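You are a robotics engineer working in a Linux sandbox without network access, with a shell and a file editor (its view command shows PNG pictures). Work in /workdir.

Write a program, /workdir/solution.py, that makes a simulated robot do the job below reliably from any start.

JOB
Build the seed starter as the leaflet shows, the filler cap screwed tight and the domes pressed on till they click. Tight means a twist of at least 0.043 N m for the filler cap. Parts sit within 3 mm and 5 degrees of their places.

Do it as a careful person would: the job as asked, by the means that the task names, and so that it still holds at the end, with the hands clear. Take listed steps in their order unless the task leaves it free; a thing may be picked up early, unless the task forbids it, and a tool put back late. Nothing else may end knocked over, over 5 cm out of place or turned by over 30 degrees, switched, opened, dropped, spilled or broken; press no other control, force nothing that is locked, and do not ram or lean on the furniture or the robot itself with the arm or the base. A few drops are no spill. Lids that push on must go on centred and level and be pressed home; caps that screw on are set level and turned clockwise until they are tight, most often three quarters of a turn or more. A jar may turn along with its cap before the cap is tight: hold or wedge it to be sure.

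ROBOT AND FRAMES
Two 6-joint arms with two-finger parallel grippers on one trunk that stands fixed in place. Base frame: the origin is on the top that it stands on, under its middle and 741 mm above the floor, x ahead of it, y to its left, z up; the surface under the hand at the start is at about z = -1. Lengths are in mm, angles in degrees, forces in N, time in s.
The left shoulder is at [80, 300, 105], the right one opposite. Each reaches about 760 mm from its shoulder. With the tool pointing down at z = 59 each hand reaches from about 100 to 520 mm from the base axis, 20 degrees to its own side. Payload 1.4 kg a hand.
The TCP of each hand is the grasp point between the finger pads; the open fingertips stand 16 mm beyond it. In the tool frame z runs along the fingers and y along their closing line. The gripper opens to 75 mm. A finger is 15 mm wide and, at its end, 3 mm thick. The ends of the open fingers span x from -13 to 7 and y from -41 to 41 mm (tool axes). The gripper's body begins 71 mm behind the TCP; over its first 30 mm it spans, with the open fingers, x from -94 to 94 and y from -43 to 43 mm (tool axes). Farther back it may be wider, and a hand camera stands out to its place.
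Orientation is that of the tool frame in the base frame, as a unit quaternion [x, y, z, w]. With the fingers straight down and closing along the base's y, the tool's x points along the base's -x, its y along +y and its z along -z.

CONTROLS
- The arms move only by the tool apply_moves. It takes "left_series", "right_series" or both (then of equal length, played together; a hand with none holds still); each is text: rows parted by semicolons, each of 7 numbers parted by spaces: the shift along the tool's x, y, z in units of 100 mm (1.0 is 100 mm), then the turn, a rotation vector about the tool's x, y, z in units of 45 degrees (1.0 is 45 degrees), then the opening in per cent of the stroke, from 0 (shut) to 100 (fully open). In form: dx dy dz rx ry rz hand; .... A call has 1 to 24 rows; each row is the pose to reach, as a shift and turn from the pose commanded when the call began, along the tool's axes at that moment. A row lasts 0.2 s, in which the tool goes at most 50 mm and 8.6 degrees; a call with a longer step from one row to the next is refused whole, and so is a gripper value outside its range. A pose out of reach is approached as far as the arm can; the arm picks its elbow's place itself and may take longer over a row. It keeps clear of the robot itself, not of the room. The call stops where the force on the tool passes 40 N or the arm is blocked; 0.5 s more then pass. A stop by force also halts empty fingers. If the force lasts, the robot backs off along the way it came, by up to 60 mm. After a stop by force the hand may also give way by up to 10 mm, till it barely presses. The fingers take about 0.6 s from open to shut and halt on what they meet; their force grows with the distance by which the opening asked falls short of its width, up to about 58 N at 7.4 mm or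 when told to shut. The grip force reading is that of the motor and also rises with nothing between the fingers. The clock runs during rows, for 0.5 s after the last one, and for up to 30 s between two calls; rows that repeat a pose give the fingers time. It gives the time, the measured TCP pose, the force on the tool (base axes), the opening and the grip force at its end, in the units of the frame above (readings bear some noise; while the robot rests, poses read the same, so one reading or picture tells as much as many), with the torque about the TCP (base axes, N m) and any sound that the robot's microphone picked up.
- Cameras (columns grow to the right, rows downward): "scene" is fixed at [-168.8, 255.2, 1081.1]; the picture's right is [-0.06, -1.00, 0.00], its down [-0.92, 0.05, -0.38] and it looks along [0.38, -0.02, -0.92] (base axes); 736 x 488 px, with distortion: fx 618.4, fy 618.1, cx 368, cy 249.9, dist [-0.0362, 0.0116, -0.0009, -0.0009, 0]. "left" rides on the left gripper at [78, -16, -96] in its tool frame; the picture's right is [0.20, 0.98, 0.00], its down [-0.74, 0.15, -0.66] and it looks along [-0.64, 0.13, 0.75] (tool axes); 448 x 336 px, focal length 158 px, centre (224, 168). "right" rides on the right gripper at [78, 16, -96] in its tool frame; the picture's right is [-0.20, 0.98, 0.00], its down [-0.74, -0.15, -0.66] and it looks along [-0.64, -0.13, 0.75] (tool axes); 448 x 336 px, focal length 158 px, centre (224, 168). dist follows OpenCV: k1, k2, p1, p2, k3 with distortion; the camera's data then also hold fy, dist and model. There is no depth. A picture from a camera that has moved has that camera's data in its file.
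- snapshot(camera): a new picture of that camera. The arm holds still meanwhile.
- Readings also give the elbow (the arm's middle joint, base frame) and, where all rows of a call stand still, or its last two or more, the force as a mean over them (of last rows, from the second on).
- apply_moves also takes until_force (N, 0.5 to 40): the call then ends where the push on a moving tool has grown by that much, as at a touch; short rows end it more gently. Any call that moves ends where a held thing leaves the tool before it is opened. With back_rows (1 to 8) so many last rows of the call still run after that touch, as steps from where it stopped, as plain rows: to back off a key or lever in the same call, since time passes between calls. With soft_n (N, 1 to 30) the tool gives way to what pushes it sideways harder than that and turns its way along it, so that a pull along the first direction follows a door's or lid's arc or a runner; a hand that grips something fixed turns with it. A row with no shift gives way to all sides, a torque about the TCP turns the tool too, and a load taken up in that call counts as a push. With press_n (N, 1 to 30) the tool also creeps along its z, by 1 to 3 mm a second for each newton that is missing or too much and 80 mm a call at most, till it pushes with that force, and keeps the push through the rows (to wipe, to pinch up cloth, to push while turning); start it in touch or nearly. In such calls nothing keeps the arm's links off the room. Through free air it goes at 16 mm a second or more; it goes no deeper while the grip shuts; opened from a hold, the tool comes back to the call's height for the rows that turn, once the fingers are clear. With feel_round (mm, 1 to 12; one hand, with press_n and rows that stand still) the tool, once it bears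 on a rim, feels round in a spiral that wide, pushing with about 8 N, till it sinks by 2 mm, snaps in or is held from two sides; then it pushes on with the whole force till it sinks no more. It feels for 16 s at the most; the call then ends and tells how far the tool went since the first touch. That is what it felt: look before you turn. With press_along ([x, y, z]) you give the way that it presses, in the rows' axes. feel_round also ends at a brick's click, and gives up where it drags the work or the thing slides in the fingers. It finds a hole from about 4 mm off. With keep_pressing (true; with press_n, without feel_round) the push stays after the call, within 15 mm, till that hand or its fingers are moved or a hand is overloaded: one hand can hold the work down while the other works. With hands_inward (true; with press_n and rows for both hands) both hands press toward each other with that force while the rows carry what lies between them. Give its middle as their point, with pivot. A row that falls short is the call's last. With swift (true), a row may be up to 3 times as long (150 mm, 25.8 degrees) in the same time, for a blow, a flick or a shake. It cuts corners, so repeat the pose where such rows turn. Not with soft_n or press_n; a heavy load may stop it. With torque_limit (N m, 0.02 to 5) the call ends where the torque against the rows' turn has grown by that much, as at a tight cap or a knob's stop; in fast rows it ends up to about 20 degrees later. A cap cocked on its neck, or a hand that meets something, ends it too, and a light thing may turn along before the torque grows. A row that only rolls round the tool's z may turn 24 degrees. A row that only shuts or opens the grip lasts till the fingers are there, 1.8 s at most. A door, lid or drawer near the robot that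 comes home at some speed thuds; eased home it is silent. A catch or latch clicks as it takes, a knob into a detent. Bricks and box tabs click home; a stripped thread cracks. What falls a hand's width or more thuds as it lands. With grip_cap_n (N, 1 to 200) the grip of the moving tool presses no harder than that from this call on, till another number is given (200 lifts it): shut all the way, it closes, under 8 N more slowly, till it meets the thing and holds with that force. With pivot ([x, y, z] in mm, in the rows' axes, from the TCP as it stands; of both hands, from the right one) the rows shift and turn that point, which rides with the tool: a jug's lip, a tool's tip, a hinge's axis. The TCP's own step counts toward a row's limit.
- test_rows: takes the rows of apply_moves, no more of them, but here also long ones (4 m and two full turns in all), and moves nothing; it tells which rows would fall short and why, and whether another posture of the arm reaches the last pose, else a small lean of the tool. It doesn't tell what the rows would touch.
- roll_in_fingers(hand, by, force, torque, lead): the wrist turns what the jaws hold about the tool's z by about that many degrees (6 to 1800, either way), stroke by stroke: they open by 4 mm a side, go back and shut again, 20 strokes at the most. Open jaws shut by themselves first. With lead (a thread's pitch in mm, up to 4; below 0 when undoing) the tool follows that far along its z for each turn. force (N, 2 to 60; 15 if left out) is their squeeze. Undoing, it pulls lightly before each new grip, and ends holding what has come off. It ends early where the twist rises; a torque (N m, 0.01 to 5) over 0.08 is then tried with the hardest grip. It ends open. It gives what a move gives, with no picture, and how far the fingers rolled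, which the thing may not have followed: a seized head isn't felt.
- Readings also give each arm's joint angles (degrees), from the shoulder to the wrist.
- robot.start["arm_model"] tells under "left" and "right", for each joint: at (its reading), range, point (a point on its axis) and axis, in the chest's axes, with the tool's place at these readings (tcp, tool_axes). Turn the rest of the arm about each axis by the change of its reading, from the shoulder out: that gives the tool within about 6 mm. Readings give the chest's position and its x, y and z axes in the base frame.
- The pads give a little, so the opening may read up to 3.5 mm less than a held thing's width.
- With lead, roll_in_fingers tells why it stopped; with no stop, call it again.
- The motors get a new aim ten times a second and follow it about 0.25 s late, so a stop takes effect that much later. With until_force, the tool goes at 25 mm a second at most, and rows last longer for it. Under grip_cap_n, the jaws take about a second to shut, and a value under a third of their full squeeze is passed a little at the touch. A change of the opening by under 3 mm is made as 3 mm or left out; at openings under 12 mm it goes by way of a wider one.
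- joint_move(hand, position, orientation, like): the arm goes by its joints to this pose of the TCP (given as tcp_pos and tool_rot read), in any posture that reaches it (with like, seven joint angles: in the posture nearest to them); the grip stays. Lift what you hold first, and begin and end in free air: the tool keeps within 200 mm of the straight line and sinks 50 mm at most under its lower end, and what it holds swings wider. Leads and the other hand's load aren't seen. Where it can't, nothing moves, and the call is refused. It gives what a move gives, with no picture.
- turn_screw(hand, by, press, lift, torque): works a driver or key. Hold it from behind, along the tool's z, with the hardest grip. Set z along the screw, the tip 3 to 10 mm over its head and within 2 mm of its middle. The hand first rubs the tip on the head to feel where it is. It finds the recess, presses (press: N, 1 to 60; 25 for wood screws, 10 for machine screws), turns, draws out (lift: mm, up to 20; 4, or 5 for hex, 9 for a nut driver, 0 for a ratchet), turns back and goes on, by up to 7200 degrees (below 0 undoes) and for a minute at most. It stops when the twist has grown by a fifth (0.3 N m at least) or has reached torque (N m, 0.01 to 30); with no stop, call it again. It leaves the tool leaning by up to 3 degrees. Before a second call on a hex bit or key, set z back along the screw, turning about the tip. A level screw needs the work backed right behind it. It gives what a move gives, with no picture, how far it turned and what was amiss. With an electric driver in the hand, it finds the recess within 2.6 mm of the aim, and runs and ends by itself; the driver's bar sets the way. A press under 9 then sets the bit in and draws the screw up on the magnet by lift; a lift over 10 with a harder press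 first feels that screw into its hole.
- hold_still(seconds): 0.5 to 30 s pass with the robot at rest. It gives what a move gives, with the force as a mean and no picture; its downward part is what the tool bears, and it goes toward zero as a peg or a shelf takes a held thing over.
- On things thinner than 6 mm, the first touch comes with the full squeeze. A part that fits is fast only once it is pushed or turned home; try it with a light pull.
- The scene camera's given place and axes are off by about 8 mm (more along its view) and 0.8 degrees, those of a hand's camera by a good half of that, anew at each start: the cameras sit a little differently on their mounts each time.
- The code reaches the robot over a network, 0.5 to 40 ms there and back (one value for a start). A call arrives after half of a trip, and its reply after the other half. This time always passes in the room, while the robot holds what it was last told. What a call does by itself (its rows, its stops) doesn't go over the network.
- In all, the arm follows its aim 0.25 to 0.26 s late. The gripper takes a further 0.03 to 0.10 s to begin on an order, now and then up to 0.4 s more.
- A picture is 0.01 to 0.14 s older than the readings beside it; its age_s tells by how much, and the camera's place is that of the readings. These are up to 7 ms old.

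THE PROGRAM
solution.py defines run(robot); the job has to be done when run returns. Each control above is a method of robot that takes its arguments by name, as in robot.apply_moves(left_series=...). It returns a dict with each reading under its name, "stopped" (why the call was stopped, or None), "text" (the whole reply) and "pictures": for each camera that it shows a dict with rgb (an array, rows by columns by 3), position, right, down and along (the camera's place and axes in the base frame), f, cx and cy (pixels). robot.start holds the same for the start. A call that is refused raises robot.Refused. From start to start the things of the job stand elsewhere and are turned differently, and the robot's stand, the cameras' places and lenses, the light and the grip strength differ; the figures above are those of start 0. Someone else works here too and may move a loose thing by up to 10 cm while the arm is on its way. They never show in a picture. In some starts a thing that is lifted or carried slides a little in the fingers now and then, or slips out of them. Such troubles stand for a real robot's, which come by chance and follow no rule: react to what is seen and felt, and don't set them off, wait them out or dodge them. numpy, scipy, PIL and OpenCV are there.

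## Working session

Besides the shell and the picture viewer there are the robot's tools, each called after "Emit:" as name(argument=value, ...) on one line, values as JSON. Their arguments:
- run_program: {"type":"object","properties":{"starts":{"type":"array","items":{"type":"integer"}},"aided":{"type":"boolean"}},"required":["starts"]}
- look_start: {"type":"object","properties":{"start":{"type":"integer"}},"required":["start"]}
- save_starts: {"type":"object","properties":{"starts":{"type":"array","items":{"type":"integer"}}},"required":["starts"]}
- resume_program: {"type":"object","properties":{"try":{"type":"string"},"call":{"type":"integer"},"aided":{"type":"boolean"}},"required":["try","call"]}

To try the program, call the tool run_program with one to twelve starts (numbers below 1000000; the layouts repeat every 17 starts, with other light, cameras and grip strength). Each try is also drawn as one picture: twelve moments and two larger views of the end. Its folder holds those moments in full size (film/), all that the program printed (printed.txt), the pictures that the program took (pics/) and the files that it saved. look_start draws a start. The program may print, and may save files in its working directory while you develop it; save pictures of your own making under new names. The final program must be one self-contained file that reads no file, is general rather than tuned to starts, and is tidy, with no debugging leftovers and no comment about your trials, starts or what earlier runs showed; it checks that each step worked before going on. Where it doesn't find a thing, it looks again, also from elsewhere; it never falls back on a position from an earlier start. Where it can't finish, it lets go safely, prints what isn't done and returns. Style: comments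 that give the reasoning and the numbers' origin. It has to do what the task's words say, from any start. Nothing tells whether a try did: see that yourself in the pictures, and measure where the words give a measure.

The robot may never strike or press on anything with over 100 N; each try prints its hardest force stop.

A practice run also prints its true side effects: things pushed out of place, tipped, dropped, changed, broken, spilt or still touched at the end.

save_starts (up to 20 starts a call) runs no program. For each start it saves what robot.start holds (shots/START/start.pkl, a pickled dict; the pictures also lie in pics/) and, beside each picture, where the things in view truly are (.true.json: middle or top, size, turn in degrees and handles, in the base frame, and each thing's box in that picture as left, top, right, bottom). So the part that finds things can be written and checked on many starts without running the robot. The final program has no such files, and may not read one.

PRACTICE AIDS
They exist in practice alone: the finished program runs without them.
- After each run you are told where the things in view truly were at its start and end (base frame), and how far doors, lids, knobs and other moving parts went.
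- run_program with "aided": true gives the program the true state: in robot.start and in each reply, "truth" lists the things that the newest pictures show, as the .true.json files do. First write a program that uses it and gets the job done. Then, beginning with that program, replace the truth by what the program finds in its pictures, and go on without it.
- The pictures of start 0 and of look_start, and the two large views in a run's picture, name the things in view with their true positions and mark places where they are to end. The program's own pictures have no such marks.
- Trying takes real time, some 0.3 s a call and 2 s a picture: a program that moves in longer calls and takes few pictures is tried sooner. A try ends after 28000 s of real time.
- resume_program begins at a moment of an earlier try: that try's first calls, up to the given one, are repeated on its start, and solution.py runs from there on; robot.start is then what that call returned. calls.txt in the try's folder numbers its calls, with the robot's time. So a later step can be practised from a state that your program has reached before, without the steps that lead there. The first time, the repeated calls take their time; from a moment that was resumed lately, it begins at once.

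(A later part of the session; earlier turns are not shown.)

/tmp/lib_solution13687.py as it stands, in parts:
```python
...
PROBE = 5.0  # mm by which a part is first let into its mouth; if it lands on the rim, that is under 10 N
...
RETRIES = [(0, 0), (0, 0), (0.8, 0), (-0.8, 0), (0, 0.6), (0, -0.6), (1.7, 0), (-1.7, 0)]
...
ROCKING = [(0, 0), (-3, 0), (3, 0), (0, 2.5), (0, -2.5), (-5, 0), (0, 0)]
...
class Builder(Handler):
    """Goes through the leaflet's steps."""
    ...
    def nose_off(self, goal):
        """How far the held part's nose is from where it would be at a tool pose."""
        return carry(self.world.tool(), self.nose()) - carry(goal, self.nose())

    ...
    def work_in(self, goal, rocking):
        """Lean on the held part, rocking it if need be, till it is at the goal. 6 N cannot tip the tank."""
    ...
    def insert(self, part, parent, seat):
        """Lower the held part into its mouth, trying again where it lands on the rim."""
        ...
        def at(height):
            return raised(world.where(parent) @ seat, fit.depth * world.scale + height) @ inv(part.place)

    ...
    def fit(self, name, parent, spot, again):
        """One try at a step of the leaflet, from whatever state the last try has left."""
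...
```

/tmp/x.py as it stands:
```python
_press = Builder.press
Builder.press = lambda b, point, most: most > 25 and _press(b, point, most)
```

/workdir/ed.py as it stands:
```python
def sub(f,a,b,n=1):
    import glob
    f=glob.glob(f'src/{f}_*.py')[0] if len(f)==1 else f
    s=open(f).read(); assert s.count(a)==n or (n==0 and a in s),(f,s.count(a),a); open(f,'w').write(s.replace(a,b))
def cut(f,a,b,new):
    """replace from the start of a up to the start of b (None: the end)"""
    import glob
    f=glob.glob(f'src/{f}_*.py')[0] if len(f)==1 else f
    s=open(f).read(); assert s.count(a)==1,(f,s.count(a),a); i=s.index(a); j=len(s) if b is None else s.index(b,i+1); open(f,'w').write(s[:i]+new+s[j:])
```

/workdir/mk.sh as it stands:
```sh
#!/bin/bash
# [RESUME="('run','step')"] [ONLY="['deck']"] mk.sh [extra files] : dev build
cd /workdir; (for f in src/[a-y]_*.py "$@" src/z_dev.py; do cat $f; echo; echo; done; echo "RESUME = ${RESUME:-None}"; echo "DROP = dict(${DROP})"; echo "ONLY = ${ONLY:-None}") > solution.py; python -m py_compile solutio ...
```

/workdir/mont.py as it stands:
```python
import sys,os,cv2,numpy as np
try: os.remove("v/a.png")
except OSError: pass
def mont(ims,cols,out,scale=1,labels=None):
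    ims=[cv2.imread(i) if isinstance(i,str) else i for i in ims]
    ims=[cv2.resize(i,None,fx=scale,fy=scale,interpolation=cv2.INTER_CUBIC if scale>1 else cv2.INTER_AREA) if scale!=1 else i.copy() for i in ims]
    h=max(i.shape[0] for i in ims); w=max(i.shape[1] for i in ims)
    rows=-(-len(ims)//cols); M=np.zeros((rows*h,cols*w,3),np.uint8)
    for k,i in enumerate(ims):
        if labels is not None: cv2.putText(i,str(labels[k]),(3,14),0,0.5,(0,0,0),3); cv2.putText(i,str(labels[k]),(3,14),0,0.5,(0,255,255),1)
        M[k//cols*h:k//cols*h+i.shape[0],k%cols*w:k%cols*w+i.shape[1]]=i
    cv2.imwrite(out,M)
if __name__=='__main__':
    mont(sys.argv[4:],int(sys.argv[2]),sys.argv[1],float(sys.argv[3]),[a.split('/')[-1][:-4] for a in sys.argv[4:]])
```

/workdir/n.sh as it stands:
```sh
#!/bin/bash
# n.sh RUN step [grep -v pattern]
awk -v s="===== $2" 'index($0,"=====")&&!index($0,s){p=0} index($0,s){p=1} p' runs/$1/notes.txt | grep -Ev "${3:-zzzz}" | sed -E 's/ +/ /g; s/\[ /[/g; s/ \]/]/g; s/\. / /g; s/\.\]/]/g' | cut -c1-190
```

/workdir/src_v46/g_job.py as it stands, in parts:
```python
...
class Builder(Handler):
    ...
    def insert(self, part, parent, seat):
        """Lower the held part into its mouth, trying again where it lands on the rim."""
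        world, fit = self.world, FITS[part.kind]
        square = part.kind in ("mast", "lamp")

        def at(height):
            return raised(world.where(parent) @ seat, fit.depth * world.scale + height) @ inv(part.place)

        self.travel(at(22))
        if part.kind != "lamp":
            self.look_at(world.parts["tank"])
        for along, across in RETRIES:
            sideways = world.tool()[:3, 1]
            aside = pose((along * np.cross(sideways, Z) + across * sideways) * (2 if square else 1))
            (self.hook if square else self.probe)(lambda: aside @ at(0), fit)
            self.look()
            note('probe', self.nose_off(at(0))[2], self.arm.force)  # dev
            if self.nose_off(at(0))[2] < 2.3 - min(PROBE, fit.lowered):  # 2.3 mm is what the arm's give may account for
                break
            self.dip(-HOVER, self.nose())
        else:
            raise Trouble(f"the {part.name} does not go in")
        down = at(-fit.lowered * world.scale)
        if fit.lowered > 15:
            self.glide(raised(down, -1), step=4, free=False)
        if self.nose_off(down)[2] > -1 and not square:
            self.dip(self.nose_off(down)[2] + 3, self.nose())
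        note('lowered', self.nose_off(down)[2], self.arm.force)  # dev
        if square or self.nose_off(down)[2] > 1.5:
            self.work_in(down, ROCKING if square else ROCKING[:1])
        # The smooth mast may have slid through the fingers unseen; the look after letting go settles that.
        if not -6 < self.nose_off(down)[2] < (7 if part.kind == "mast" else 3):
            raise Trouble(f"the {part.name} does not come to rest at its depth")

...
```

```bash
cd /workdir && grep -n "^class \|    def \|^def " src/d_see.py && sed -n '/^class World/,/    def expected_edges/p' src/d_see.py
```

```text
6:def colour_bins(rgb):
14:class View:
17:    def __init__(self, picture):
30:    def eye(self):
33:    def likeness(self, thing, blur=0):
39:    def project(self, points):
44:    def rays(self, pixels):
47:    def index(self, pixels):
51:    def shows(self, points):
55:    def across(self, edges):
66:    def steps(self, pixels, normal, reach):
81:    def edge_maps(self):
92:    def judge(self, edges, owner, things, origin):
99:        def marks(d, blur):
112:def nearest_step(offsets, strengths, expected, width):
119:class Palette:
122:    def __init__(self, rough):
131:    def count(cells):
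134:    def likeness(self, colours):
146:def spread(shift, twist, pivot=(0, 0, 0), axes=np.eye(3)):
154:class Part:
157:    def __init__(self, name, kind, palette, parent, place, slot):
172:    def seen(self):
175:    def chain(self):
180:    def in_hand(self):
195:class World:
203:    def __init__(self, arm):
231:    def scale(self):
234:    def error_terms(self, q, lead):
240:    def joint_error(self, q, lead):
243:    def joints(self):
247:    def stand(self):
251:    def tool(self):
254:    def where(self, part):
259:    def spot(self, part, point):
263:    def put(self, part, parent, place, doubt):
269:    def loosen(self, part, doubt):
272:    def shift(self, d):
281:    def layout(self):
289:    def standing(self, without=()):
292:    def gaps(self, points, parts):
304:    def aim_view(self):
314:    def hits(self, rays, layout, eye=None):
326:    def outline(self, part, T, view):
335:    def finger_edges(self):
341:    def unhidden(self, points, layout, view):
345:    def expected_edges(self, layout):
356:    def leverage(self, part):
360:        def about(point, R=np.eye(3)):
379:    def sensitivity(self, points, slope, owner, layout):
395:    def believe(self, part, T):
406:    def snap(self):
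422:    def match_colours(self, layout):
433:    def absorb(self, widths=(2.0, 1.0), trust_colours=True, hand_only=False):
476:    def learn_colours(self, trust_colours):
489:    def best_fit(self, judges, doubt, tries, blurs):
495:        def score(draws, blur):
509:    def moved_to(self, group, T):
514:    def search(self, group, T, doubt, tries, blurs, views=()):
534:    def close_in(self, group, T, doubt, views=()):
546:    def find_fingers(self):
557:    def family(self, part):
562:    def realign(self, part, jump):
582:    def look(self, *watched, first=False, hand_only=False):
601:    def floor(self, point, layout):
608:    def resting(self, part, point, R):
613:    def stray_patches(self, part, layout):
642:    def guesses_on(self, ray, part, layout):
666:    def seek(self, part, likely=(), earlier=()):
674:        def fitted(parent, T, doubt, flat):
class World:
    """One Kalman estimate of the arm's errors and of every part's pose.

    The world's z = 0 is the board's top. Each picture is matched with the
    edges that the shapes should show in it, the fingers' included, so the
    camera, the fingers and the parts all come out in the same axes.
    """

    def __init__(self, arm):
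        self.arm = arm
        self.random = np.random.default_rng(0)
        self.board = Part("board", "board", Palette((130, 90, 55)), None, pose(), SCALE + 1)
        self.parts = {"board": self.board}
        palettes = {}
        for name, kind, colour, spot in PACKING:
            palette = palettes.setdefault(colour, Palette(colour))
            place = pose(np.array(spot[:3]) * USUAL_SCALE, rz(spot[3]))
            self.parts[name] = Part(name, kind, palette, self.board, place, SCALE + 1 + 6 * len(self.parts))
        # The usual flex and play, and the spreads of all errors, come from calibrating the arm against its camera.
        big = np.array([1, 1, 1, 0, 0, 0.0])
        wrist = 1 - big
        flex, play = -0.04 * big - 0.5 * wrist, (-0.12, 0, 0, -0.04, -0.04, -0.04)
        self.errors = np.r_[np.zeros(12), flex, play, np.zeros(18), USUAL_SCALE]
        sigma = np.r_[4, 4, 4, np.radians([0.6] * 3), 0.01, 1.5, 1.5, 2.5, 2.5, 4, 0.03 * big + 0.25 * wrist,
                      0.07, 0.01, 0.01, 0.07 * np.ones(3), 0.03 * big + 0.3 * wrist, 0.07 * big + 0.12 * wrist,
                      0.01, 0.01, 8, np.radians([0.6, 0.6, 0.001]), 0.04]
        self.errors[STAND][2] = -6  # the board is 9 mm thick and the table a little below the base
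        self.fading = sigma[FADING] ** 2
        self.doubt = np.diag(np.r_[sigma ** 2, np.ones(6 * len(self.parts))])
        self.moved = np.zeros(len(self.doubt))  # tentative changes, not yet weighed against the doubt
        for part in self.parts.values():
            self.put(part, part.parent, part.place, spread((1, 1, 0.1), (0.1, 0.1, 0.7)))
        self.last_q = arm.q.copy()
        self.view = None

    @property
    def scale(self):
        return self.errors[SCALE]

    def error_terms(self, q, lead):
        """What the five rows of joint errors are multiplied by, with the aims leading by lead."""
        weight = self.arm.gravity(q)
        motor = STIFFNESS * lead - weight
        return np.array([np.ones(6), motor, np.tanh(motor / [0.3, 0.3, 0.3, 0.1, 0.1, 0.1]), weight, np.ones(6)])

    def joint_error(self, q, lead):
        return (self.errors[JOINT_ERRORS].reshape(5, 6) * self.error_terms(q, lead)).sum(0)

    def joints(self):
        """The true joint angles."""
        return self.arm.q + self.joint_error(self.arm.q, self.arm.aim - self.arm.q)

    def stand(self):
        foot = pose(self.arm.points[0])
        return nudged(foot, self.errors[STAND]) @ inv(foot)

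    def tool(self):
        return self.stand() @ self.arm.tool(self.joints())

    def where(self, part):
        if part is None:
            return pose()
        return self.tool() if part == HAND else self.where(part.parent) @ part.place

    def spot(self, part, point):
        """The pose of a point of a part's shape."""
        return self.where(part) @ pose(np.array(point) * self.scale)

    def put(self, part, parent, place, doubt):
        """Take a part to be at this place of a (new) parent, forgetting what was known of it."""
        part.parent, part.place, part.lost, part.missed = parent, place, False, 0
        self.doubt[part.slot] = self.doubt[:, part.slot] = self.moved[part.slot] = 0
        self.doubt[part.slot, part.slot] = doubt

    def loosen(self, part, doubt):
        self.doubt[part.slot, part.slot] += doubt

    def shift(self, d):
        grown = 1 + d[SCALE] / self.scale
        self.errors += d[:SCALE + 1]
        self.moved += d
        for part in self.parts.values():
            if isinstance(part.parent, Part):
                part.place = pose(part.place[:3, 3] * grown, part.place[:3, :3])
            part.place = nudged(part.place, d[part.slot])

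    def layout(self):
        """The pose of each part whose place is known."""
        poses = {None: pose(), HAND: self.tool()}
        for part in sorted(self.parts.values(), key=lambda p: len(p.chain())):
            if not part.lost and part.parent in poses:
                poses[part] = poses[part.parent] @ part.place
        return {part: T for part, T in poses.items() if isinstance(part, Part)}

    def standing(self, without=()):
        return {part: T for part, T in self.layout().items() if not part.in_hand and part not in without}

    def gaps(self, points, parts):
        """How far points are from the table or the nearest of some parts; right up to 40 mm."""
        d = points[:, 2] - self.board.box[0, 2] * self.scale
        for part in parts:
            local = carry(inv(self.where(part)), points) / self.scale
            near = ((local > part.box[0] - 45) & (local < part.box[1] + 45)).all(1)
            for solid in part.solids if near.any() else ():
                d[near] = np.minimum(d[near], solid.distance(local[near]) * self.scale)
        return d

    # ---- what a picture should show

    def aim_view(self):
        """Set the picture's camera pose, and mask the gripper and the picture's rim."""
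        view, tool = self.view, self.tool()
        view.camera = tool @ nudged(MOUNT, self.errors[CAMERA])
        mask = np.ones(view.size[::-1], np.uint8)
        mask[2:-2, 2:-2] = 0
        for hull in finger_hulls(self.arm.gap) + [lattice((-90, -48, -150), (10, 48, -65), 200)]:
            cv2.fillConvexPoly(mask, cv2.convexHull(view.project(carry(tool, hull))[0].round().astype(np.int32)), 1)
        view.hidden = cv2.dilate(mask, np.ones((5, 5), np.uint8)) > 0

    def hits(self, rays, layout, eye=None):
        """For each part, how far along each ray from the eye (or the camera) it is met."""
        eye = self.view.eye if eye is None else eye
        found = np.full((max(len(layout), 1), len(rays)), np.inf)
        for k, (part, T) in enumerate(layout.items()):
            e, d = carry(inv(T), eye) / self.scale, rays @ T[:3, :3] / self.scale
            middle, reach = part.box.mean(0) - e, norm(part.box[1] - part.box[0]) / 2
            near = norm(np.cross(unit(d), middle)) < reach
            if near.any():
                found[k, near] = np.min([s.first_hit(e, d[near]) for s in part.solids], 0)
        return found

    def outline(self, part, T, view):
        eye = carry(inv(T), view.eye) / self.scale
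        edges = np.concatenate([s.outline(eye) for s in part.solids])
        if part.kind == "dome":  # smooth: only its silhouette makes an edge
            edges = edges[norm(edges[:, 2]) > 0]
        edges = edges @ T[:3, :3].T
        edges[:, 0] = edges[:, 0] * self.scale + T[:3, 3]
        return edges

    def finger_edges(self):
        tool = self.tool()
        edges = finger_outline(self.arm.gap) @ tool[:3, :3].T
        edges[:, 0] += tool[:3, 3]
        return edges

    def unhidden(self, points, layout, view):
        rays = points - view.eye
        return (1 - self.hits(rays, layout, view.eye).min(0)) * norm(rays) < 0.7

    def expected_edges(self, layout):
```

```bash
cd /workdir && cat > /tmp/c.py <<'E'
import sys,cv2,glob,numpy as np
sys.path.insert(0,'/workdir')
from mont import mont
def get(r,n):
    F=sorted(glob.glob(f'runs/{r}/pics/*_left.png'),key=lambda f:int(f.split('/')[-1].split('_')[0]))
    return np.ascontiguousarray(cv2.imread(F[n])[::-1,::-1][145:225,185:265])
L=[('046_start71',n) for n in (38,39,40,42)]+[('047_start71',n) for n in (32,33,34,41)]
mont([get(*x) for x in L],4,'v/a.png',4,[f'{r[:3]}:{n}' for r,n in L])
E
python /tmp/c.py; sed -n '/    def snap/,/    def learn_colours/p;/    def family/,/    def floor/p' src/d_see.py
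```

```text
    def snap(self):
        """Take a picture; what may have changed since the last one becomes less certain."""
        picture = self.arm.robot.snapshot(camera="left")["pictures"]["left"]
        self.view = View(picture)
        keep = 0.9 * np.exp(-np.abs(self.arm.q - self.last_q).max() / 15)
        self.last_q = self.arm.q.copy()
        self.errors[FADING] *= keep
        self.doubt[FADING] *= keep
        self.doubt[:, FADING] *= keep
        self.doubt[FADING, FADING] += np.diag(self.fading * (1 - keep ** 2))
        self.doubt[CAMERA, CAMERA] += spread(0.03, 0.01)
        for part in self.parts.values():
            self.loosen(part, spread((0.08, 0.03, 0.15), (0.03, 0.1, 0.05), -part.place[:3, 3]) if part.parent == HAND
                        else spread((0.15, 0.15, 0.02), (0.01, 0.01, 0.05)))
        self.aim_view()

    def match_colours(self, layout):
        """Rate how much of each part's area has its colour; returns the pixels' colours and owners."""
        view = self.view
        pixels = np.argwhere(~view.hidden[1::3, 1::3])[:, ::-1] * 3 + 1
        depth = self.hits(view.rays(pixels), layout)
        owner = np.where(np.isfinite(depth.min(0)), depth.argmin(0), -1)
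        for k, part in enumerate(layout):
            area = pixels[owner == k]
            part.colour_match = view.likeness(part.palette)[view.index(area)].mean() if len(area) else 0.0
        return view.colours[view.index(pixels)], owner

    def absorb(self, widths=(2.0, 1.0), trust_colours=True, hand_only=False):
        """Fit the estimate to the picture's edges, looking for them in ever narrower bands."""
        view, layout, n = self.view, self.layout(), len(self.doubt)
        units = np.sqrt(np.diag(self.doubt))
        prior = block_diag(np.linalg.inv(self.doubt / np.outer(units, units)), np.eye(3 * len(layout)))
        self.match_colours(layout)
        for width in widths:
            layout = self.layout()
            edges, owner = self.expected_edges(layout)
            pixels, normal, slope, weight = view.across(edges)
            offsets, strengths = view.steps(pixels, normal, int(2 * width + 2.5))
            J, stretch = self.sensitivity(edges[:, 0], slope, owner, layout)
            J = np.c_[J * units, stretch]
            shown = np.bincount(owner, weight, len(layout) + 1)
            # A part that is not where it was must not drag the rest along.
            usable = np.array([p.colour_match > 0.25 or p is self.board or not trust_colours for p in layout] + [True])
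            usable[:-1] &= [p.in_hand or not hand_only for p in layout]
            d = np.zeros(len(prior))
            for narrowing in (1, 1, 0.85, 0.7, 0.7):
                found, merit = nearest_step(offsets, strengths, J @ d, width * narrowing)
                match = np.bincount(owner, merit * weight, len(shown)) / (shown + 1e-6)
                # Errors along one part's edges go together, so many points tell little more than a few dozen.
                trust = usable * np.clip((match - 0.25) / 0.25, 0, 1) / (0.25 * width ** 2 * (1 + shown / 40))
                weighted = J.T * (merit * weight * trust[owner])
                information = prior + weighted @ J
                d = np.linalg.solve(information, weighted @ found - prior[:, :n] @ (self.moved / units))
            self.shift(d[:n] * units)
            self.aim_view()
        self.doubt = np.linalg.inv(information)[:n, :n] * np.outer(units, units)
        self.doubt = (self.doubt + self.doubt.T) / 2
        self.moved[:] = 0
        merit = nearest_step(offsets, strengths, J @ d, 1.0)[1]
        match = np.bincount(owner, merit * weight, len(shown)) / (shown + 1e-6)
        for part in self.parts.values():
            part.shown = 0.0
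        for k, part in enumerate(layout):
            part.shown, part.edge_match = shown[k], match[k]
        self.learn_colours(trust_colours)
        for part in layout:
            absent = part.shown > 25 and part.edge_match < 0.45 and part.colour_match < 0.3
            part.missed = 0 if part.seen else part.missed + absent
        return (match[:-1] @ shown[:-1]) / (shown[:-1].sum() + 1e-6)

    def learn_colours(self, trust_colours):
    def family(self, part):
        """The part and all that it carries."""
        return sorted((p for p in self.parts.values() if part in p.chain() and (p is part or not p.lost)),
                      key=lambda p: len(p.chain()))

    def realign(self, part, jump):
        """Line a part up with the picture, coarse to fine. Beyond its usual doubt, it may have jumped (a covariance
        in its carrier's axes). That needs clear proof: one edge laid on its neighbour can fit a little better, too."""
        group = [p for p in self.layout() if part in p.chain() and p is not self.board]
        if sum(self.view.shows(self.outline(p, self.where(p), self.view)[:, 0]).sum() for p in group) < 30:
            return  # scraps at the picture's rim would fit anywhere
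        start = self.where(group[0])
        H = self.leverage(group[0])
        usual = 2 * H @ self.doubt @ H.T
        stayed = self.search(group, start, usual, 1, (1,))[0]
        near, T_near = (0, start) if part.in_hand else self.close_in(group, start, usual)
        far, T_far = self.close_in(group, start, usual + H[:, part.slot] @ jump @ H[:, part.slot].T)
        if far > max(0.45, stayed + 0.2): note('realign', part.name, float(stayed), float(near), float(far), d6(offset(T_far, start)))  # dev
        proof = min(0.3, 0.35 * stayed) if part.in_hand else 0.3  # the bare mast never scores high
        if far > max(0.45, stayed + proof, near + 0.06):
            self.loosen(part, jump)
            self.believe(group[0], T_far)
        elif near > max(0.45, stayed + 0.06):
            self.believe(group[0], T_near)

    def look(self, *watched, first=False, hand_only=False):
        """Take a picture and bring the estimate up to date, allowing that the watched parts
        have been pushed and that the held one has slid. Returns the share of edges that fit."""
        self.snap()
        if first:
            self.find_fingers()
        if not hand_only:
            self.realign(self.board, NUDGE)
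        for part in self.layout():
            if part.parent == HAND:
                # Its weight or a push slides it up or down, or swings it about the line between the pads.
                slide = spread((0, 0, 4), 0, axes=self.tool()[:3, :3].T)
                self.realign(part, slide + spread((2, 0.2, 0.2), (0.3, 3, 0.5), -part.place[:3, 3]))
            elif part in watched and not hand_only:
                self.realign(part, NUDGE if part.parent is self.board else spread(1.5, 2))
        return self.absorb((3, 2, 1.4, 1), trust_colours=False) if first else self.absorb(hand_only=hand_only)

    # ---- finding a part that is not where it was

    def floor(self, point, layout):
```

View /workdir/v/a.png

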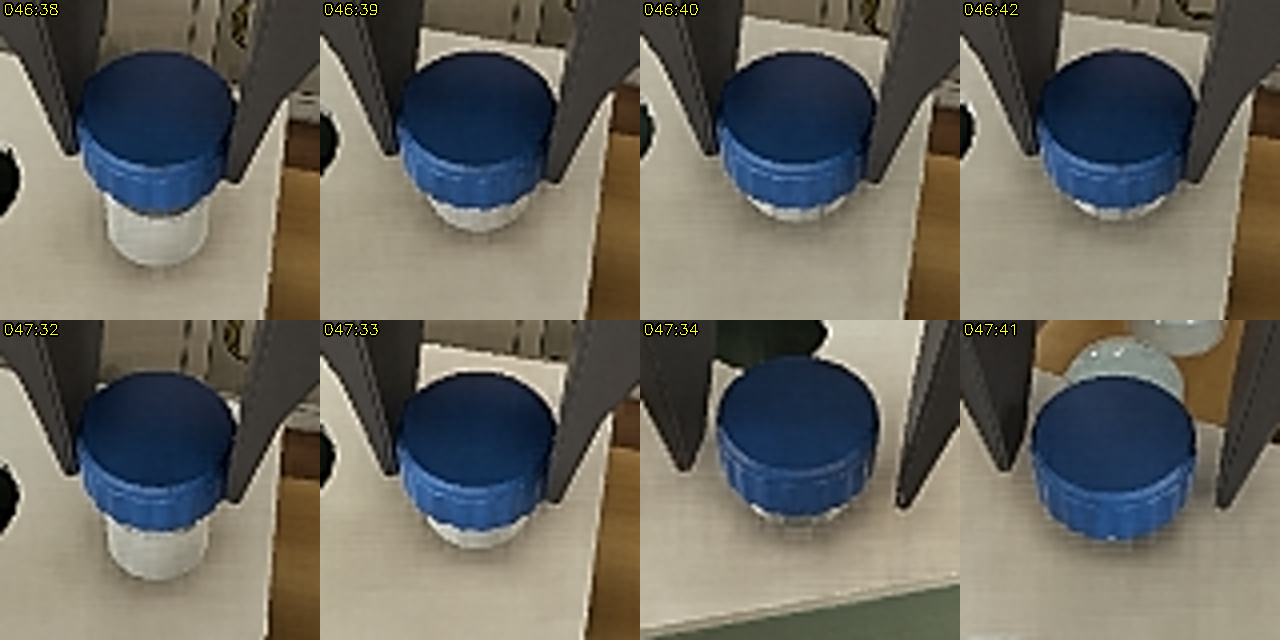

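```bash
cd /workdir; cmp solution.py src_v46/final.txt && echo final-in-place; for r in 047_start66 047_start67 035_start56 035_start57 035_start62 035_start63 043_start40; do echo $r; ./n.sh $r cap | grep -B1 -E 'probe|cap \[.*True' | grep -v '^--' | sed -E 's/cap:[0-9./]+ //; s/yaw.*//' | paste - - | cut -c1-170; done; sed -n '/^class Part/,/^class World/p' src/d_see.py; sed -n '/    def best_fit/,/    def find_fingers/p;/    def floor/,$p' src/d_see.py
```

```text
final-in-place
047_start66
[98] look#30 0.89 | err [0.1 -0.6 0.3] true 363 246 111 tilt 1 	[98] probe -1.68 [-3.3 0.3 0.2]
[113] look#33 0.89 | err [0.4 -0.8 -0.1] true 362 245 106 tilt 1 	[113] probe -7.21 [-4.9 2 -2.9]
[168] at cap 62.89 0.91 0.97	[168] cap [95 -0.4 20.7] 2.03 True
[181] at cap 63.15 0.86 0.98	[181] cap [95 -0.3 19.7] 2.04 True
047_start67
[87] look#30 0.89 | err [1.4 0.3 -1.8] true 366 311 109 tilt 2 	[87] probe -2.29 [-2.4 -1.9 4.4]
[99] look#33 0.89 lamp:23/0.90/0.30 | err [2 -0.3 -2.1] true 365 311 107 tilt 1 	[99] probe -4.76 [-1.1 -1.3 1.3]
[152] at cap 62.52 0.79 0.98	[152] cap [95.3 0.1 19.5] 0.03 True
035_start56
[265] look#69 0.88 | err [2.1 0.9 -1.2] true 315 292 109 tilt 1 	[265] probe -2.10 [-1 -0.3 4.8]
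[284] look#72 0.88 | err [1.4 0.3 -0.8] true 315 293 109 tilt 2 	[284] probe -1.78 [-0.3 0.1 3.7]
[306] look#75 0.88 | err [0.9 0.4 -0.4] true 317 293 103 tilt 0 	[306] probe -7.45 [-2.6 -1.5 -0.8]
[347] at cap 63.32 0.83 0.99	[347] cap [95.5 0 19.8] 0.02 True
035_start57
[121] look#36 0.87 | err [-0.6 0.4 -0.1] true 349 255 101 tilt 1 	[121] probe -1.88 [-2 -0.9 4.1]
[130] look#39 0.87 | err [0.1 0 -0.6] true 347 256 101 tilt 1 	[130] probe -2.51 [-1.2 -0.9 1.2]
[149] look#42 0.86 | err [0.1 0.7 0.2] true 347 255 99 tilt 2 	[149] probe -3.74 [-3.2 0.9 -1.1]
[204] at cap 62.26 0.87 0.97	[204] cap [95.1 0 18.6] 0.05 True
035_start62
[97] look#30 0.88 | err [0.2 0.4 -0.5] true 347 329 107 tilt 2 	[97] probe -2.15 [-4 -1.4 3.2]
[113] look#33 0.88 | err [-0.5 -0.2 -0.9] true 346 329 107 tilt 1 	[113] probe -2.68 [-3.3 -0.2 3.4]
[135] look#36 0.87 | err [0.2 0.1 -0.6] true 346 329 105 tilt 1 	[135] probe -4.52 [-4 0.8 -2.4]
[193] at cap 60.29 0.92 0.99	[193] cap [95.1 -0.4 19.8] 4.37 True
035_start63
[110] look#32 0.86 | err [0.8 0 0.9] true 351 342 106 tilt 2 	[110] probe -1.50 [-3.4 -0.5 5.4]
[125] look#35 0.86 | err [0.5 0.2 0.7] true 350 342 101 tilt 0 	[125] probe -6.77 [-0.6 0.7 4.5]
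[181] at cap 67.98 0.91 0.98	[181] cap [95 -0.4 19.8] 3.89 True
043_start40
[157] look#50 0.88 | err [-0.2 -0 -0.2] true 349 256 101 tilt 2 	[157] probe -1.92 [-1.6 -0.7 3.1]
[167] look#53 0.86 | err [-0.6 0.5 -0.1] true 348 255 98 tilt 3 	[167] probe -4.93 [-1.1 0.4 1.2]
[220] at cap 59.30 0.81 0.98	[220] cap [95.3 0.1 20] 0.06 True
class Part:
    """A rigid thing, placed in the axes of what carries it: another part, the hand or (None) the room."""

    def __init__(self, name, kind, palette, parent, place, slot):
        self.name, self.kind, self.palette = name, kind, palette
        self.solids = SHAPES[kind]
        self.box = np.array([np.min([s.box[0] for s in self.solids], 0), np.max([s.box[1] for s in self.solids], 0)])
        points = np.vstack([s.edges[:, 0] for s in self.solids])
        self.points = points[np.unique((points // 9).astype(int), axis=0, return_index=True)[1]]
        self.parent, self.place = parent, place
        self.slot = slice(slot, slot + 6)
        self.lost = False
        self.missed = 0  # pictures in a row that should have shown it and did not
        # From the last picture: how many of its edge points should show, and
        # the shares of them and of its area that look right.
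        self.shown = self.edge_match = self.colour_match = 0.0

    @property
    def seen(self):
        return self.shown >= 10 and self.edge_match > 0.45 and self.colour_match > 0.35

    def chain(self):
        """The part and those that carry it."""
        return [self] + (self.parent.chain() if isinstance(self.parent, Part) else [])

    @property
    def in_hand(self):
        return self.chain()[-1].parent == HAND


HAND = "hand"
Sighting = namedtuple("Sighting", "parent place flat")  # flat: it rests on a level surface
SHAPE_DOUBT = 0.8  # mm; so a small part's seeming size tells next to nothing of its distance
NUDGE = spread((5, 5, 0.01), (0.01, 0.01, 2))  # what a careless touch does to a standing thing
# Places in the estimate: the camera on its mount; five rows of joint errors
# (zero, flex under the motor's torque, play, sag under the arm's weight, and a
# rest that fades as the arm moves on); the stand's height and lean; the scale.
CAMERA, JOINT_ERRORS, STAND, SCALE = slice(0, 6), slice(6, 36), slice(36, 42), 42
FADING = slice(30, 36)


class World:
    def best_fit(self, judges, doubt, tries, blurs):
        """The shift and turn, within the doubt, that the judges of one or more pictures like best, after its
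        score of up to about 1.5. Random draws are bred on ever sharper maps."""
        values, vectors = np.linalg.eigh(doubt)
        root = vectors * np.sqrt(np.maximum(values, 0))

        def score(draws, blur):
            total, count = sum(marks(draws @ root.T, blur) for marks in judges)
            return total / count - 0.002 * (draws ** 2).sum(1)

        draws = self.random.normal(size=(tries, 6))
        draws[0] = 0
        for k, blur in enumerate(blurs):
            scores = np.concatenate([score(some, blur) for some in np.array_split(draws, len(draws) // 200 + 1)])
            best = draws[np.argsort(-scores)[:12]]
            a, b, c = best[self.random.integers(len(best), size=(3, 108))]
            draws = np.vstack([best, a + 0.8 * (b - c) * self.random.random((108, 1))
                               + self.random.normal(size=(108, 6)) * self.random.random((108, 1)) * 0.3 * 0.8 ** k])
        return scores.max(), root @ best[0]

    def moved_to(self, group, T):
        """The poses of a group of parts if the first were at T."""
        move = T @ inv(self.where(group[0]))
        return {part: move @ self.where(part) for part in group}

    def search(self, group, T, doubt, tries, blurs, views=()):
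        """The pose near T, within the doubt (world axes), at which the first part of the group, and the
        others with it, best fit the views (or else the last picture). Returns the score and the pose."""
        layout, judges = {**self.layout(), **self.moved_to(group, T)}, []
        for view in views or [self.view]:
            edges = [self.outline(part, layout[part], view) for part in group]
            owner = np.repeat(np.arange(len(group)), [len(e) for e in edges])
            edges = np.concatenate(edges)
            pixels, depth = view.project(edges[:, 0])
            keep = np.flatnonzero((depth > 15) & (np.abs(pixels - view.centre) < view.centre + 20).all(1))
            keep = keep[::len(keep) // (250 * min(len(group), 4)) + 1]
            keep = keep[self.unhidden(edges[keep, 0], layout, view)]
            if len(keep) >= 8:
                things = [part if (part, 0) in view.maps else part.palette for part in group]
                judges.append(view.judge(edges[keep], owner[keep], things, T[:3, 3]))
        if not judges:
            return 0.0, T
        score, d = self.best_fit(judges, doubt, tries, blurs)
        return score, nudged(T, d)

    def close_in(self, group, T, doubt, views=()):
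        """Search from coarse to fine, with as many stages as the doubt calls for."""
        reach = min(100, norm(group[0].box[1] - group[0].box[0]) / 2)
        blur = np.sqrt(np.trace(doubt[:3, :3]) + reach ** 2 * np.trace(doubt[3:, 3:]))
        score = 0
        for wide, tries, blurs in ((15, 1500, (12, 12, 8, 8, 5, 3, 2)), (4, 300, (5, 3, 3, 2, 2, 1, 1)),
                                   (1.5, 150, (3, 2, 2, 1, 1, 1))):
            if blur > wide:
                score, T = self.search(group, T, doubt, tries, np.minimum(blurs, 1 + reach // 8), views)
                doubt, blur = doubt * (wide / blur) ** 2, wide
        return score, T

    def find_fingers(self):
    def floor(self, point, layout):
        """The height of the surface under a point, and the part that it belongs to. The table counts as the board's."""
        depth = self.hits(-Z[None], layout, point)[:, 0]
        if np.isinf(depth.min()):
            return self.board.box[0, 2] * self.scale, self.board
        return point[2] - depth.min(), list(layout)[depth.argmin()]

    def resting(self, part, point, R):
        """The pose of a part that is turned by R and rests on a level surface, with its middle over the point."""
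        middle = R @ part.box.mean(0)
        return pose(point - self.scale * np.r_[middle[:2], (part.points @ R[2]).min(initial=0)], R)

    def stray_patches(self, part, layout):
        """Give the part a map of its colour with the known parts struck out. Returns rays to its best patches."""
        view = self.view
        grid = np.moveaxis(np.mgrid[1:view.size[1]:3, 1:view.size[0]:3], 0, -1)[..., ::-1]
        rays = view.rays(grid.reshape(-1, 2))
        depth = self.hits(rays, layout)
        owner = np.where(np.isfinite(depth.min(0)), depth.argmin(0), len(layout)).reshape(grid.shape[:2])
        owner = cv2.resize(owner.astype(np.uint8), tuple(view.size), interpolation=cv2.INTER_NEAREST)
        stray = np.full(owner.shape, 0.3, np.float32) if part.palette.polished else view.likeness(part.palette).copy()
        for k, known in enumerate(layout):
            area = owner == k
            if part.palette.polished:
                stray[area] = 1 - view.likeness(known.palette)[area]
            elif known.palette is part.palette:
                stray[cv2.dilate(np.uint8(area), np.ones((5, 5), np.uint8)) > 0] = 0
            elif known.kind not in ("board", "tank", "deck"):
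                stray[area] *= 1 - view.likeness(known.palette)[area]
        # Only patches on or beside the board count.
        ground = carry(inv(layout[self.board]), view.eye + rays * view.eye[2] / np.maximum(-rays[:, 2:], 1e-3))
        near = (self.board.solids[0].distance(ground / self.scale) < 120).reshape(grid.shape[:2])
        patches = gaussian_filter((stray * ~view.hidden)[1::3, 1::3] * near, 1 + norm(part.box[1] - part.box[0]) / 60)
        found = []
        while len(found) < 4 and patches.max() > 0.2:
            pixel = grid.reshape(-1, 2)[patches.argmax()]
            found.append(view.rays(pixel[None])[0])
            patches[norm(grid - pixel) < 25] = 0
        view.maps.setdefault((part, 0), stray)
        return found

    def guesses_on(self, ray, part, layout):
        """The ways in which a part may rest with its middle near a ray: carrier, pose, doubt and whether flat."""
        eye, size = self.view.eye, norm(part.box[1] - part.box[0])
        behind = eye + ray * min(self.hits(ray[None], layout).min(), 1000)
        level_ways = [np.eye(3)] + FALLEN.get(part.kind, [])
        for k, R in enumerate(level_ways + LEANING.get(part.kind, [])):
            flat = k < len(level_ways)
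            half = carry(self.resting(part, np.zeros(3), R), part.box.mean(0) * self.scale)[2]
            # Broad parts keep their heading roughly when they lean; what has toppled may point anywhere.
            toppled = size < 210 and 1 < tilt_of(R) < 179
            headings = (0, 90, 180, 270) if toppled else HEADINGS.get(part.kind, [0]) if flat else [0]
            twist = 30 if len(headings) > 1 else 15 if SYMMETRY[part.kind] else 0
            shift, lean = (0, 0) if flat else (6, 8)
            # It rests on what lies behind it in the picture, else on the board or the table.
            for level in (behind[2], 0, self.board.box[0, 2] * self.scale) if flat else (0,):
                middle = eye + ray * (level + half - eye[2]) / ray[2]
                height, parent = self.floor(middle, layout) if flat else (0, self.board)
                if abs(height - level) < 2:
                    for heading in headings:
                        T = self.resting(part, np.r_[middle[:2], height], rz(yaw_of(self.where(part)) + heading) @ R)
                        doubt = spread((size / 5, size / 5, shift), (lean, lean, twist), middle - T[:3, 3])
                        yield parent, T, doubt, flat
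                    break

    def seek(self, part, likely=(), earlier=()):
        """Search the whole picture for a part: at the likely places (Sightings), and resting in
        any way wherever its colour shows. It has to fit the earlier views as well, which
        settles its depth and lean. Returns a Sighting or None."""
        group, views = self.family(part), [*earlier, self.view]
        layout = self.standing(group)
        rays = self.stray_patches(part, layout)

        def fitted(parent, T, doubt, flat):
            score, T = self.close_in(group, T, doubt, views)
            note('  guess', parent.name, int(tilt_of(T)), T[:3, 3], int(yaw_of(T)), flat, float(score)) if score > 0.5 else 0  # dev
            # The likelier ways win a tie. One view alone leaves a free pose much room to fit by chance.
            score -= (0.05 * (tilt_of(T) > 20) + 0.15 * (not flat)) / len(views)
            # It can neither float nor reach into the table.
            points = carry(T, part.points * self.scale)
            amiss = max(self.gaps(points, layout).min(), -self.gaps(points, ()).min())
            return score - 0.02 * np.clip(amiss - 3, 0, 15), parent, T, flat

        leeway = {True: spread((4, 4, 0), (0, 0, 4)), False: spread(4, 4)}
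        found = [fitted(parent, self.where(parent) @ place, leeway[flat], flat) for parent, place, flat in likely]
        found += [fitted(*guess) for ray in rays for guess in self.guesses_on(ray, part, layout)]
        # The best few may fit better still if they are propped up by something.
        for _, parent, T, _ in sorted(found, key=first_item)[-4:]:
            for _ in range(2):
                found.append(fitted(parent, T, spread(6, 8, T[:3, :3] @ part.box.mean(0)), False))
                T = found[-1][2]
        # An empty hole has edges much like those of its part, so the colours have to be there as well.
        for _, parent, T, flat in sorted((guess for guess in found if guess[0] > 0.55), key=first_item, reverse=True):
            self.match_colours({**layout, **self.moved_to(group, T)})
            if max(member.colour_match for member in group) > 0.3:
                self.last_score = _, [self.search(group, T, np.eye(6), 1, (1,), [v])[0] for v in views]  # dev
                return Sighting(parent, inv(self.where(parent)) @ T, flat)
        return None
```

```bash
cd /workdir && grep -n -A14 '^STEPS' src/b_kit.py; grep -n -B1 -A3 '"deck": \[\|"cap": \[' src/b_kit.py | head -40; sed -n '/    def send/,/    def retake/p' src/c_arm.py | head -70
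```

```text
53:STEPS = [("pump", "tank", (BAY[0], 0, 5.1)), ("deck", "tank", (0, 0, 67.2)), ("cap", "deck", (NECK_X, 0, 19.5))]
54:STEPS += [(name, "deck", (x, 0, -28.2)) for name, x in zip(BASKETS, HOLES)]
55:STEPS += [(f"pellet {i + 1}", name, (0, 0, 3.7)) for i, name in enumerate(BASKETS)]
56:STEPS += [(f"dome {i + 1}", name, (0, 0, 48.8)) for i, name in enumerate(BASKETS)]
57:STEPS += [("mast", "tank", (0, SOCKET[1], 30)), ("lamp", "mast", (0, -LAMP_SLEEVE[1], 176))]
58-
59-# The turn after which a part looks the same again; 0 for the round ones.
60-SYMMETRY = {"board": 360, "tank": 360, "pump": 360, "deck": 360, "mast": 180, "lamp": 360,
61-            "cap": 0, "basket": 0, "pellet": 0, "dome": 0}
62-
63-# The ways in which a fallen part may lie on a level surface other than upright, and
64-# those in which a long one may lean on something, as turns from upright.
65-FALLEN = {"pump": [rx(90), ry(90)], "basket": [ry(72), ry(180)], "pellet": [ry(86), ry(180)],
66-          "cap": [ry(90), ry(180)], "dome": [ry(90), ry(180)], "mast": [rx(90), ry(90)]}
67-LEANING = dict.fromkeys(("deck", "lamp"), [rx(-55), rx(-25), rx(25), rx(55), ry(-18), ry(18)])
68-LEANING["mast"] = [rx(65), rx(35)]
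69-# The turns by which a part that has landed upright is sought. Half round, the pump and the mast look the same.
70-HEADINGS = {"pump": (0, -60, 60), "mast": (0, -60, 60), "lamp": range(0, 360, 60)}
71-
20-    "pump": [block((0, 0), 17.3, 14.5, 0, 29.7), Solid((0, 0), [(0, 29.7), (6.4, 29.7), (6.4, 64), (0, 64)])],
21:    "deck": [block((0, 0), 125, 55, 7.8, 12.2, holes=[(x, 19.3) for x in HOLES]),
22-             Solid((NECK_X, 0), [(0, 12.2), (13, 12.2), (13, 31.9), (8.6, 32.2), (8.6, 12.2)], mute=[4])]
23-            + [Solid((x, 0), [(20, 12.2), (19.2, 12.2), (18.8, 8), (20, 8)], mute=[0, 3]) for x in HOLES],
24:    "cap": [Solid((0, 0), [(0, 0.3), (17.5, 0.3), (17.3, 14.7), (0, 15.5)])],
25-    "basket": [Solid((0, 0), [(0, 0), (12, 0), (18, 40.4), (25.1, 40.4), (25.1, 48.6), (20.6, 48.6), (20.6, 54.1),
26-                              (19.4, 55.1), (15.8, 55.1), (10, 3), (0, 3)], mute=[5, 7, 9])],
27-    "pellet": [Solid((0, 0), [(0, 0), (10.1, 0), (14.1, 40.5), (14.2, 58.2), (3, 58.2), (0, 58.2)], mute=[2])],
--
65-FALLEN = {"pump": [rx(90), ry(90)], "basket": [ry(72), ry(180)], "pellet": [ry(86), ry(180)],
66:          "cap": [ry(90), ry(180)], "dome": [ry(90), ry(180)], "mast": [rx(90), ry(90)]}
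67-LEANING = dict.fromkeys(("deck", "lamp"), [rx(-55), rx(-25), rx(25), rx(55), ry(-18), ry(18)])
68-LEANING["mast"] = [rx(65), rx(35)]
69-# The turns by which a part that has landed upright is sought. Half round, the pump and the mast look the same.
    def send(self, aims, **options):
        """Run through the aims, one a row, with more rows put in where a step is too long."""
        rows = [self.aim]
        for q in np.clip(aims, self.limits[:, 0] + 0.3, self.limits[:, 1] - 0.3):
            last = rows[-1]
            d = offset(self.tool(q), self.tool(last))
            n = int(max(norm(d[:3]) / ROW_MM, np.degrees(norm(d[3:])) / ROW_DEGREES)) + 1
            rows += [last + (q - last) * (i + 1) / n for i in range(n)]
        for first in range(1, len(rows), 24):
            some = rows[first:first + 24]
            try:
                reply = self.robot.apply_moves(left_series=self.series(some), **options)
            except self.robot.Refused as refusal:
                raise Trouble(f"the move was refused: {refusal}") from refusal
            self.read(reply)
            self.aim = some[-1]
            why = reply["stopped"] or next((key for key in reply if "out of reach" in key), None)
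            if why:
                self.aim, self.aim_known = self.q.copy(), False
            if self.gap < self.least_gap or "left the tool" in str(why):
                raise Slipped("it has slipped from the fingers")
            if why:
                raise Trouble(f"the move was cut short: {why}")
```

```bash
cd /workdir && cat > /tmp/e.py <<'E'
from ed import *
sub('g','''        square = part.kind in ("mast", "lamp")

''','''        square, lid = part.kind in ("mast", "lamp"), part.kind in ("cap", "dome")

''')
sub('g','''            if self.nose_off(at(0))[2] < 2.3 - min(PROBE, fit.lowered):  # 2.3 mm is what the arm's give may account for
                break
''','''            # The arm's give may account for 2.3 mm. A lid counts as in from its bevel on: there it
            # may catch at any moment, and lifting it for another try would take its mate along.
            if self.nose_off(at(0))[2] < (-0.4 if lid else 2.3 - PROBE):
                break
''')
sub('g','''            self.work_in(down, ROCKING if square else ROCKING[:1])
        # The smooth mast may have slid through the fingers unseen; the look after letting go settles that.
        if not -6 < self.nose_off(down)[2] < (7 if part.kind == "mast" else 3):
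''','''            self.work_in(down, ROCKING if square or part.kind == "cap" else ROCKING[:1])
        # The smooth mast may have slid through the fingers unseen; the look after letting go settles
        # that. A cap that still rests on its bevel sinks once it is turned.
        if not -6 < self.nose_off(down)[2] < {"mast": 7, "cap": 10}.get(part.kind, 3):
''')
E
PYTHONPATH=. python /tmp/e.py
cat > /tmp/aim.py <<'E'
_ins0 = Builder.insert
def _off_insert(b, part, *a):
    RETRIES[0] = AIM if part.kind == 'cap' else (0, 0)
    return _ins0(b, part, *a)
Builder.insert = _off_insert
E
(cat /tmp/aim.py; echo 'AIM=(1.5,0)') > /tmp/x.py; RESUME="('047_start71','cap')" ONLY="['cap']" ./mk.sh /tmp/x.py
```

```text
(no output)
```

Emit:
resume_program(try="047_start71", call=81, aided=true)

```text
start 71: the program ran to its end; ended at 307 s after 95 calls; force stops 0; side effects: none; picture: runs/048_start71/film.png
truly, at the start (base frame, mm): mini pump middle [167.0, 602.0, 30.0], turned -83.0 degrees; pod deck middle [200.0, 425.0, 15.0], turned -83.0 degrees; yellow pod basket middle [210.0, 249.0, 28.0], turned -83.0 degrees; peat pellet middle [300.0, 260.0, 27.0], turned -83.0 degrees; purple pod basket middle [218.0, 187.0, 28.0], turned -83.0 degrees; peat pellet middle [307.0, 198.0, 27.0], turned -83.0 degrees; peat pellet middle [315.0, 136.0, 27.0], turned -83.0 degrees; lamp mast middle [356.0, 625.0, 95.0], turned -83.0 degrees; lamp head middle [251.0, 702.0, 13.0], turned -173.0 degrees; filler cap middle [252.0, 613.0, 7.0], turned -83.0 degrees; pod dome middle [389.0, 271.0, 14.0], turned -83.0 degrees; pod dome middle [397.0, 209.0, 14.0], turned -83.0 degrees; pod dome middle [404.0, 147.0, 14.0], turned -83.0 degrees; planter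 tank middle [346.0, 443.0, 35.0], turned -83.0 degrees; potting board middle [283.0, 435.0, 15.0], turned -83.0 degrees; seed starter leaflet middle [557.0, 442.0, 124.0], turned -83.0 degrees
truly, at the end (base frame, mm): pod deck middle [335.0, 441.0, 79.0], turned -83.0 degrees; yellow pod basket middle [210.0, 249.0, 28.0], turned -83.0 degrees; peat pellet middle [300.0, 260.0, 27.0], turned -83.0 degrees; orange pod basket middle [225.0, 125.0, 28.0], turned -83.0 degrees; lamp mast middle [356.0, 625.0, 95.0], turned -83.0 degrees; lamp head middle [251.0, 702.0, 13.0], turned -173.0 degrees; filler cap middle [345.0, 351.0, 90.0], turned -58.0 degrees; pod dome middle [389.0, 271.0, 14.0], turned -83.0 degrees; pod dome middle [397.0, 209.0, 14.0], turned -83.0 degrees; pod dome middle [404.0, 147.0, 14.0], turned -83.0 degrees; linen napkin middle [367.0, -80.0, 8.0], its own corners [[387.0, -63.0, -8.0], [415.0, -158.0, -6.0], [435.0, -150.0, 12.0], [364.0, 54.0, -8.0]], 28% lying open; guest tray leaflet middle [616.0, -79.0, 124.0], turned -83.0 degrees; planter tank middle [346.0, 443.0, 35.0], turned -83.0 degrees; potting board middle [283.0, 435.0, 15.0], turned -83.0 degrees; blue shorts middle [142.0, 1017.0, 17.0], its own corners (two of the hem, then the upper outer ends) [[62.0, 1036.0, -8.0], [237.0, 1065.0, -8.0], [131.0, 1011.0, 12.0], [118.0, 1040.0, 19.0]], the middle of its top edge [66.0, 1049.0, 16.0], 21% lying open; seed starter leaflet middle [557.0, 442.0, 124.0], turned -83.0 degrees
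The seed starter is built.
95 calls 17 pics 297 s cpu 10
```

```bash
cd /workdir && cat > cp.sh <<'E'
#!/bin/bash
for r in "$@"; do echo $r; ./n.sh $r cap | awk '/probe/{p=1; print last} p&&/probe|lowered|pushed|look#|cap:? /{print} {last=$0} /cap \[/{if(++n==1) exit}' | sed -E 's/cap:[0-9./]+ //; s/yaw.*//' | grep -v ' at \|realign' | cut -c1-110; done
E
chmod +x cp.sh; ./cp.sh 048_start71; (cat /tmp/aim.py; echo 'AIM=(0,1.5)') > /tmp/x.py; RESUME="('047_start71','cap')" ONLY="['cap']" ./mk.sh /tmp/x.py
```

```text
048_start71
[25] look#7 0.91 | err [-1.7 0.9 0.1] true 347 352 95 tilt 0 
[25] probe -6.34 [-0.9 -2.2 2.2]
[26] lowered 1.27 [-2.9 -1.8 4.3]
[32] look#8 0.87 | err [-0.8 0.7 -0.9] true 345 352 95 tilt 0 
[42] look#9 0.84 | err [-1.6 0.2 1.1] true 346 352 93 tilt 0 
[42] cap [95 -0.2 24.2] 0.00 False
```

```bash
cd /workdir && cat > /tmp/x.py <<'E'
_ins0 = Builder.insert
_R0 = list(RETRIES)
def _off_insert(b, part, *a):
    RETRIES[:] = _R0
    if part.kind == 'cap':
        t = abs(b.arm.q[0] * 1000) % 6.283; print('aim', round(np.degrees(t)))
        RETRIES[:3] = [(m * np.cos(t), m * np.sin(t)) for m in (2.4, 1.6, 0.8)]
    return _ins0(b, part, *a)
Builder.insert = _off_insert
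E
ONLY="['deck','cap']" ./mk.sh /tmp/x.py
```

```text
(no output)
```

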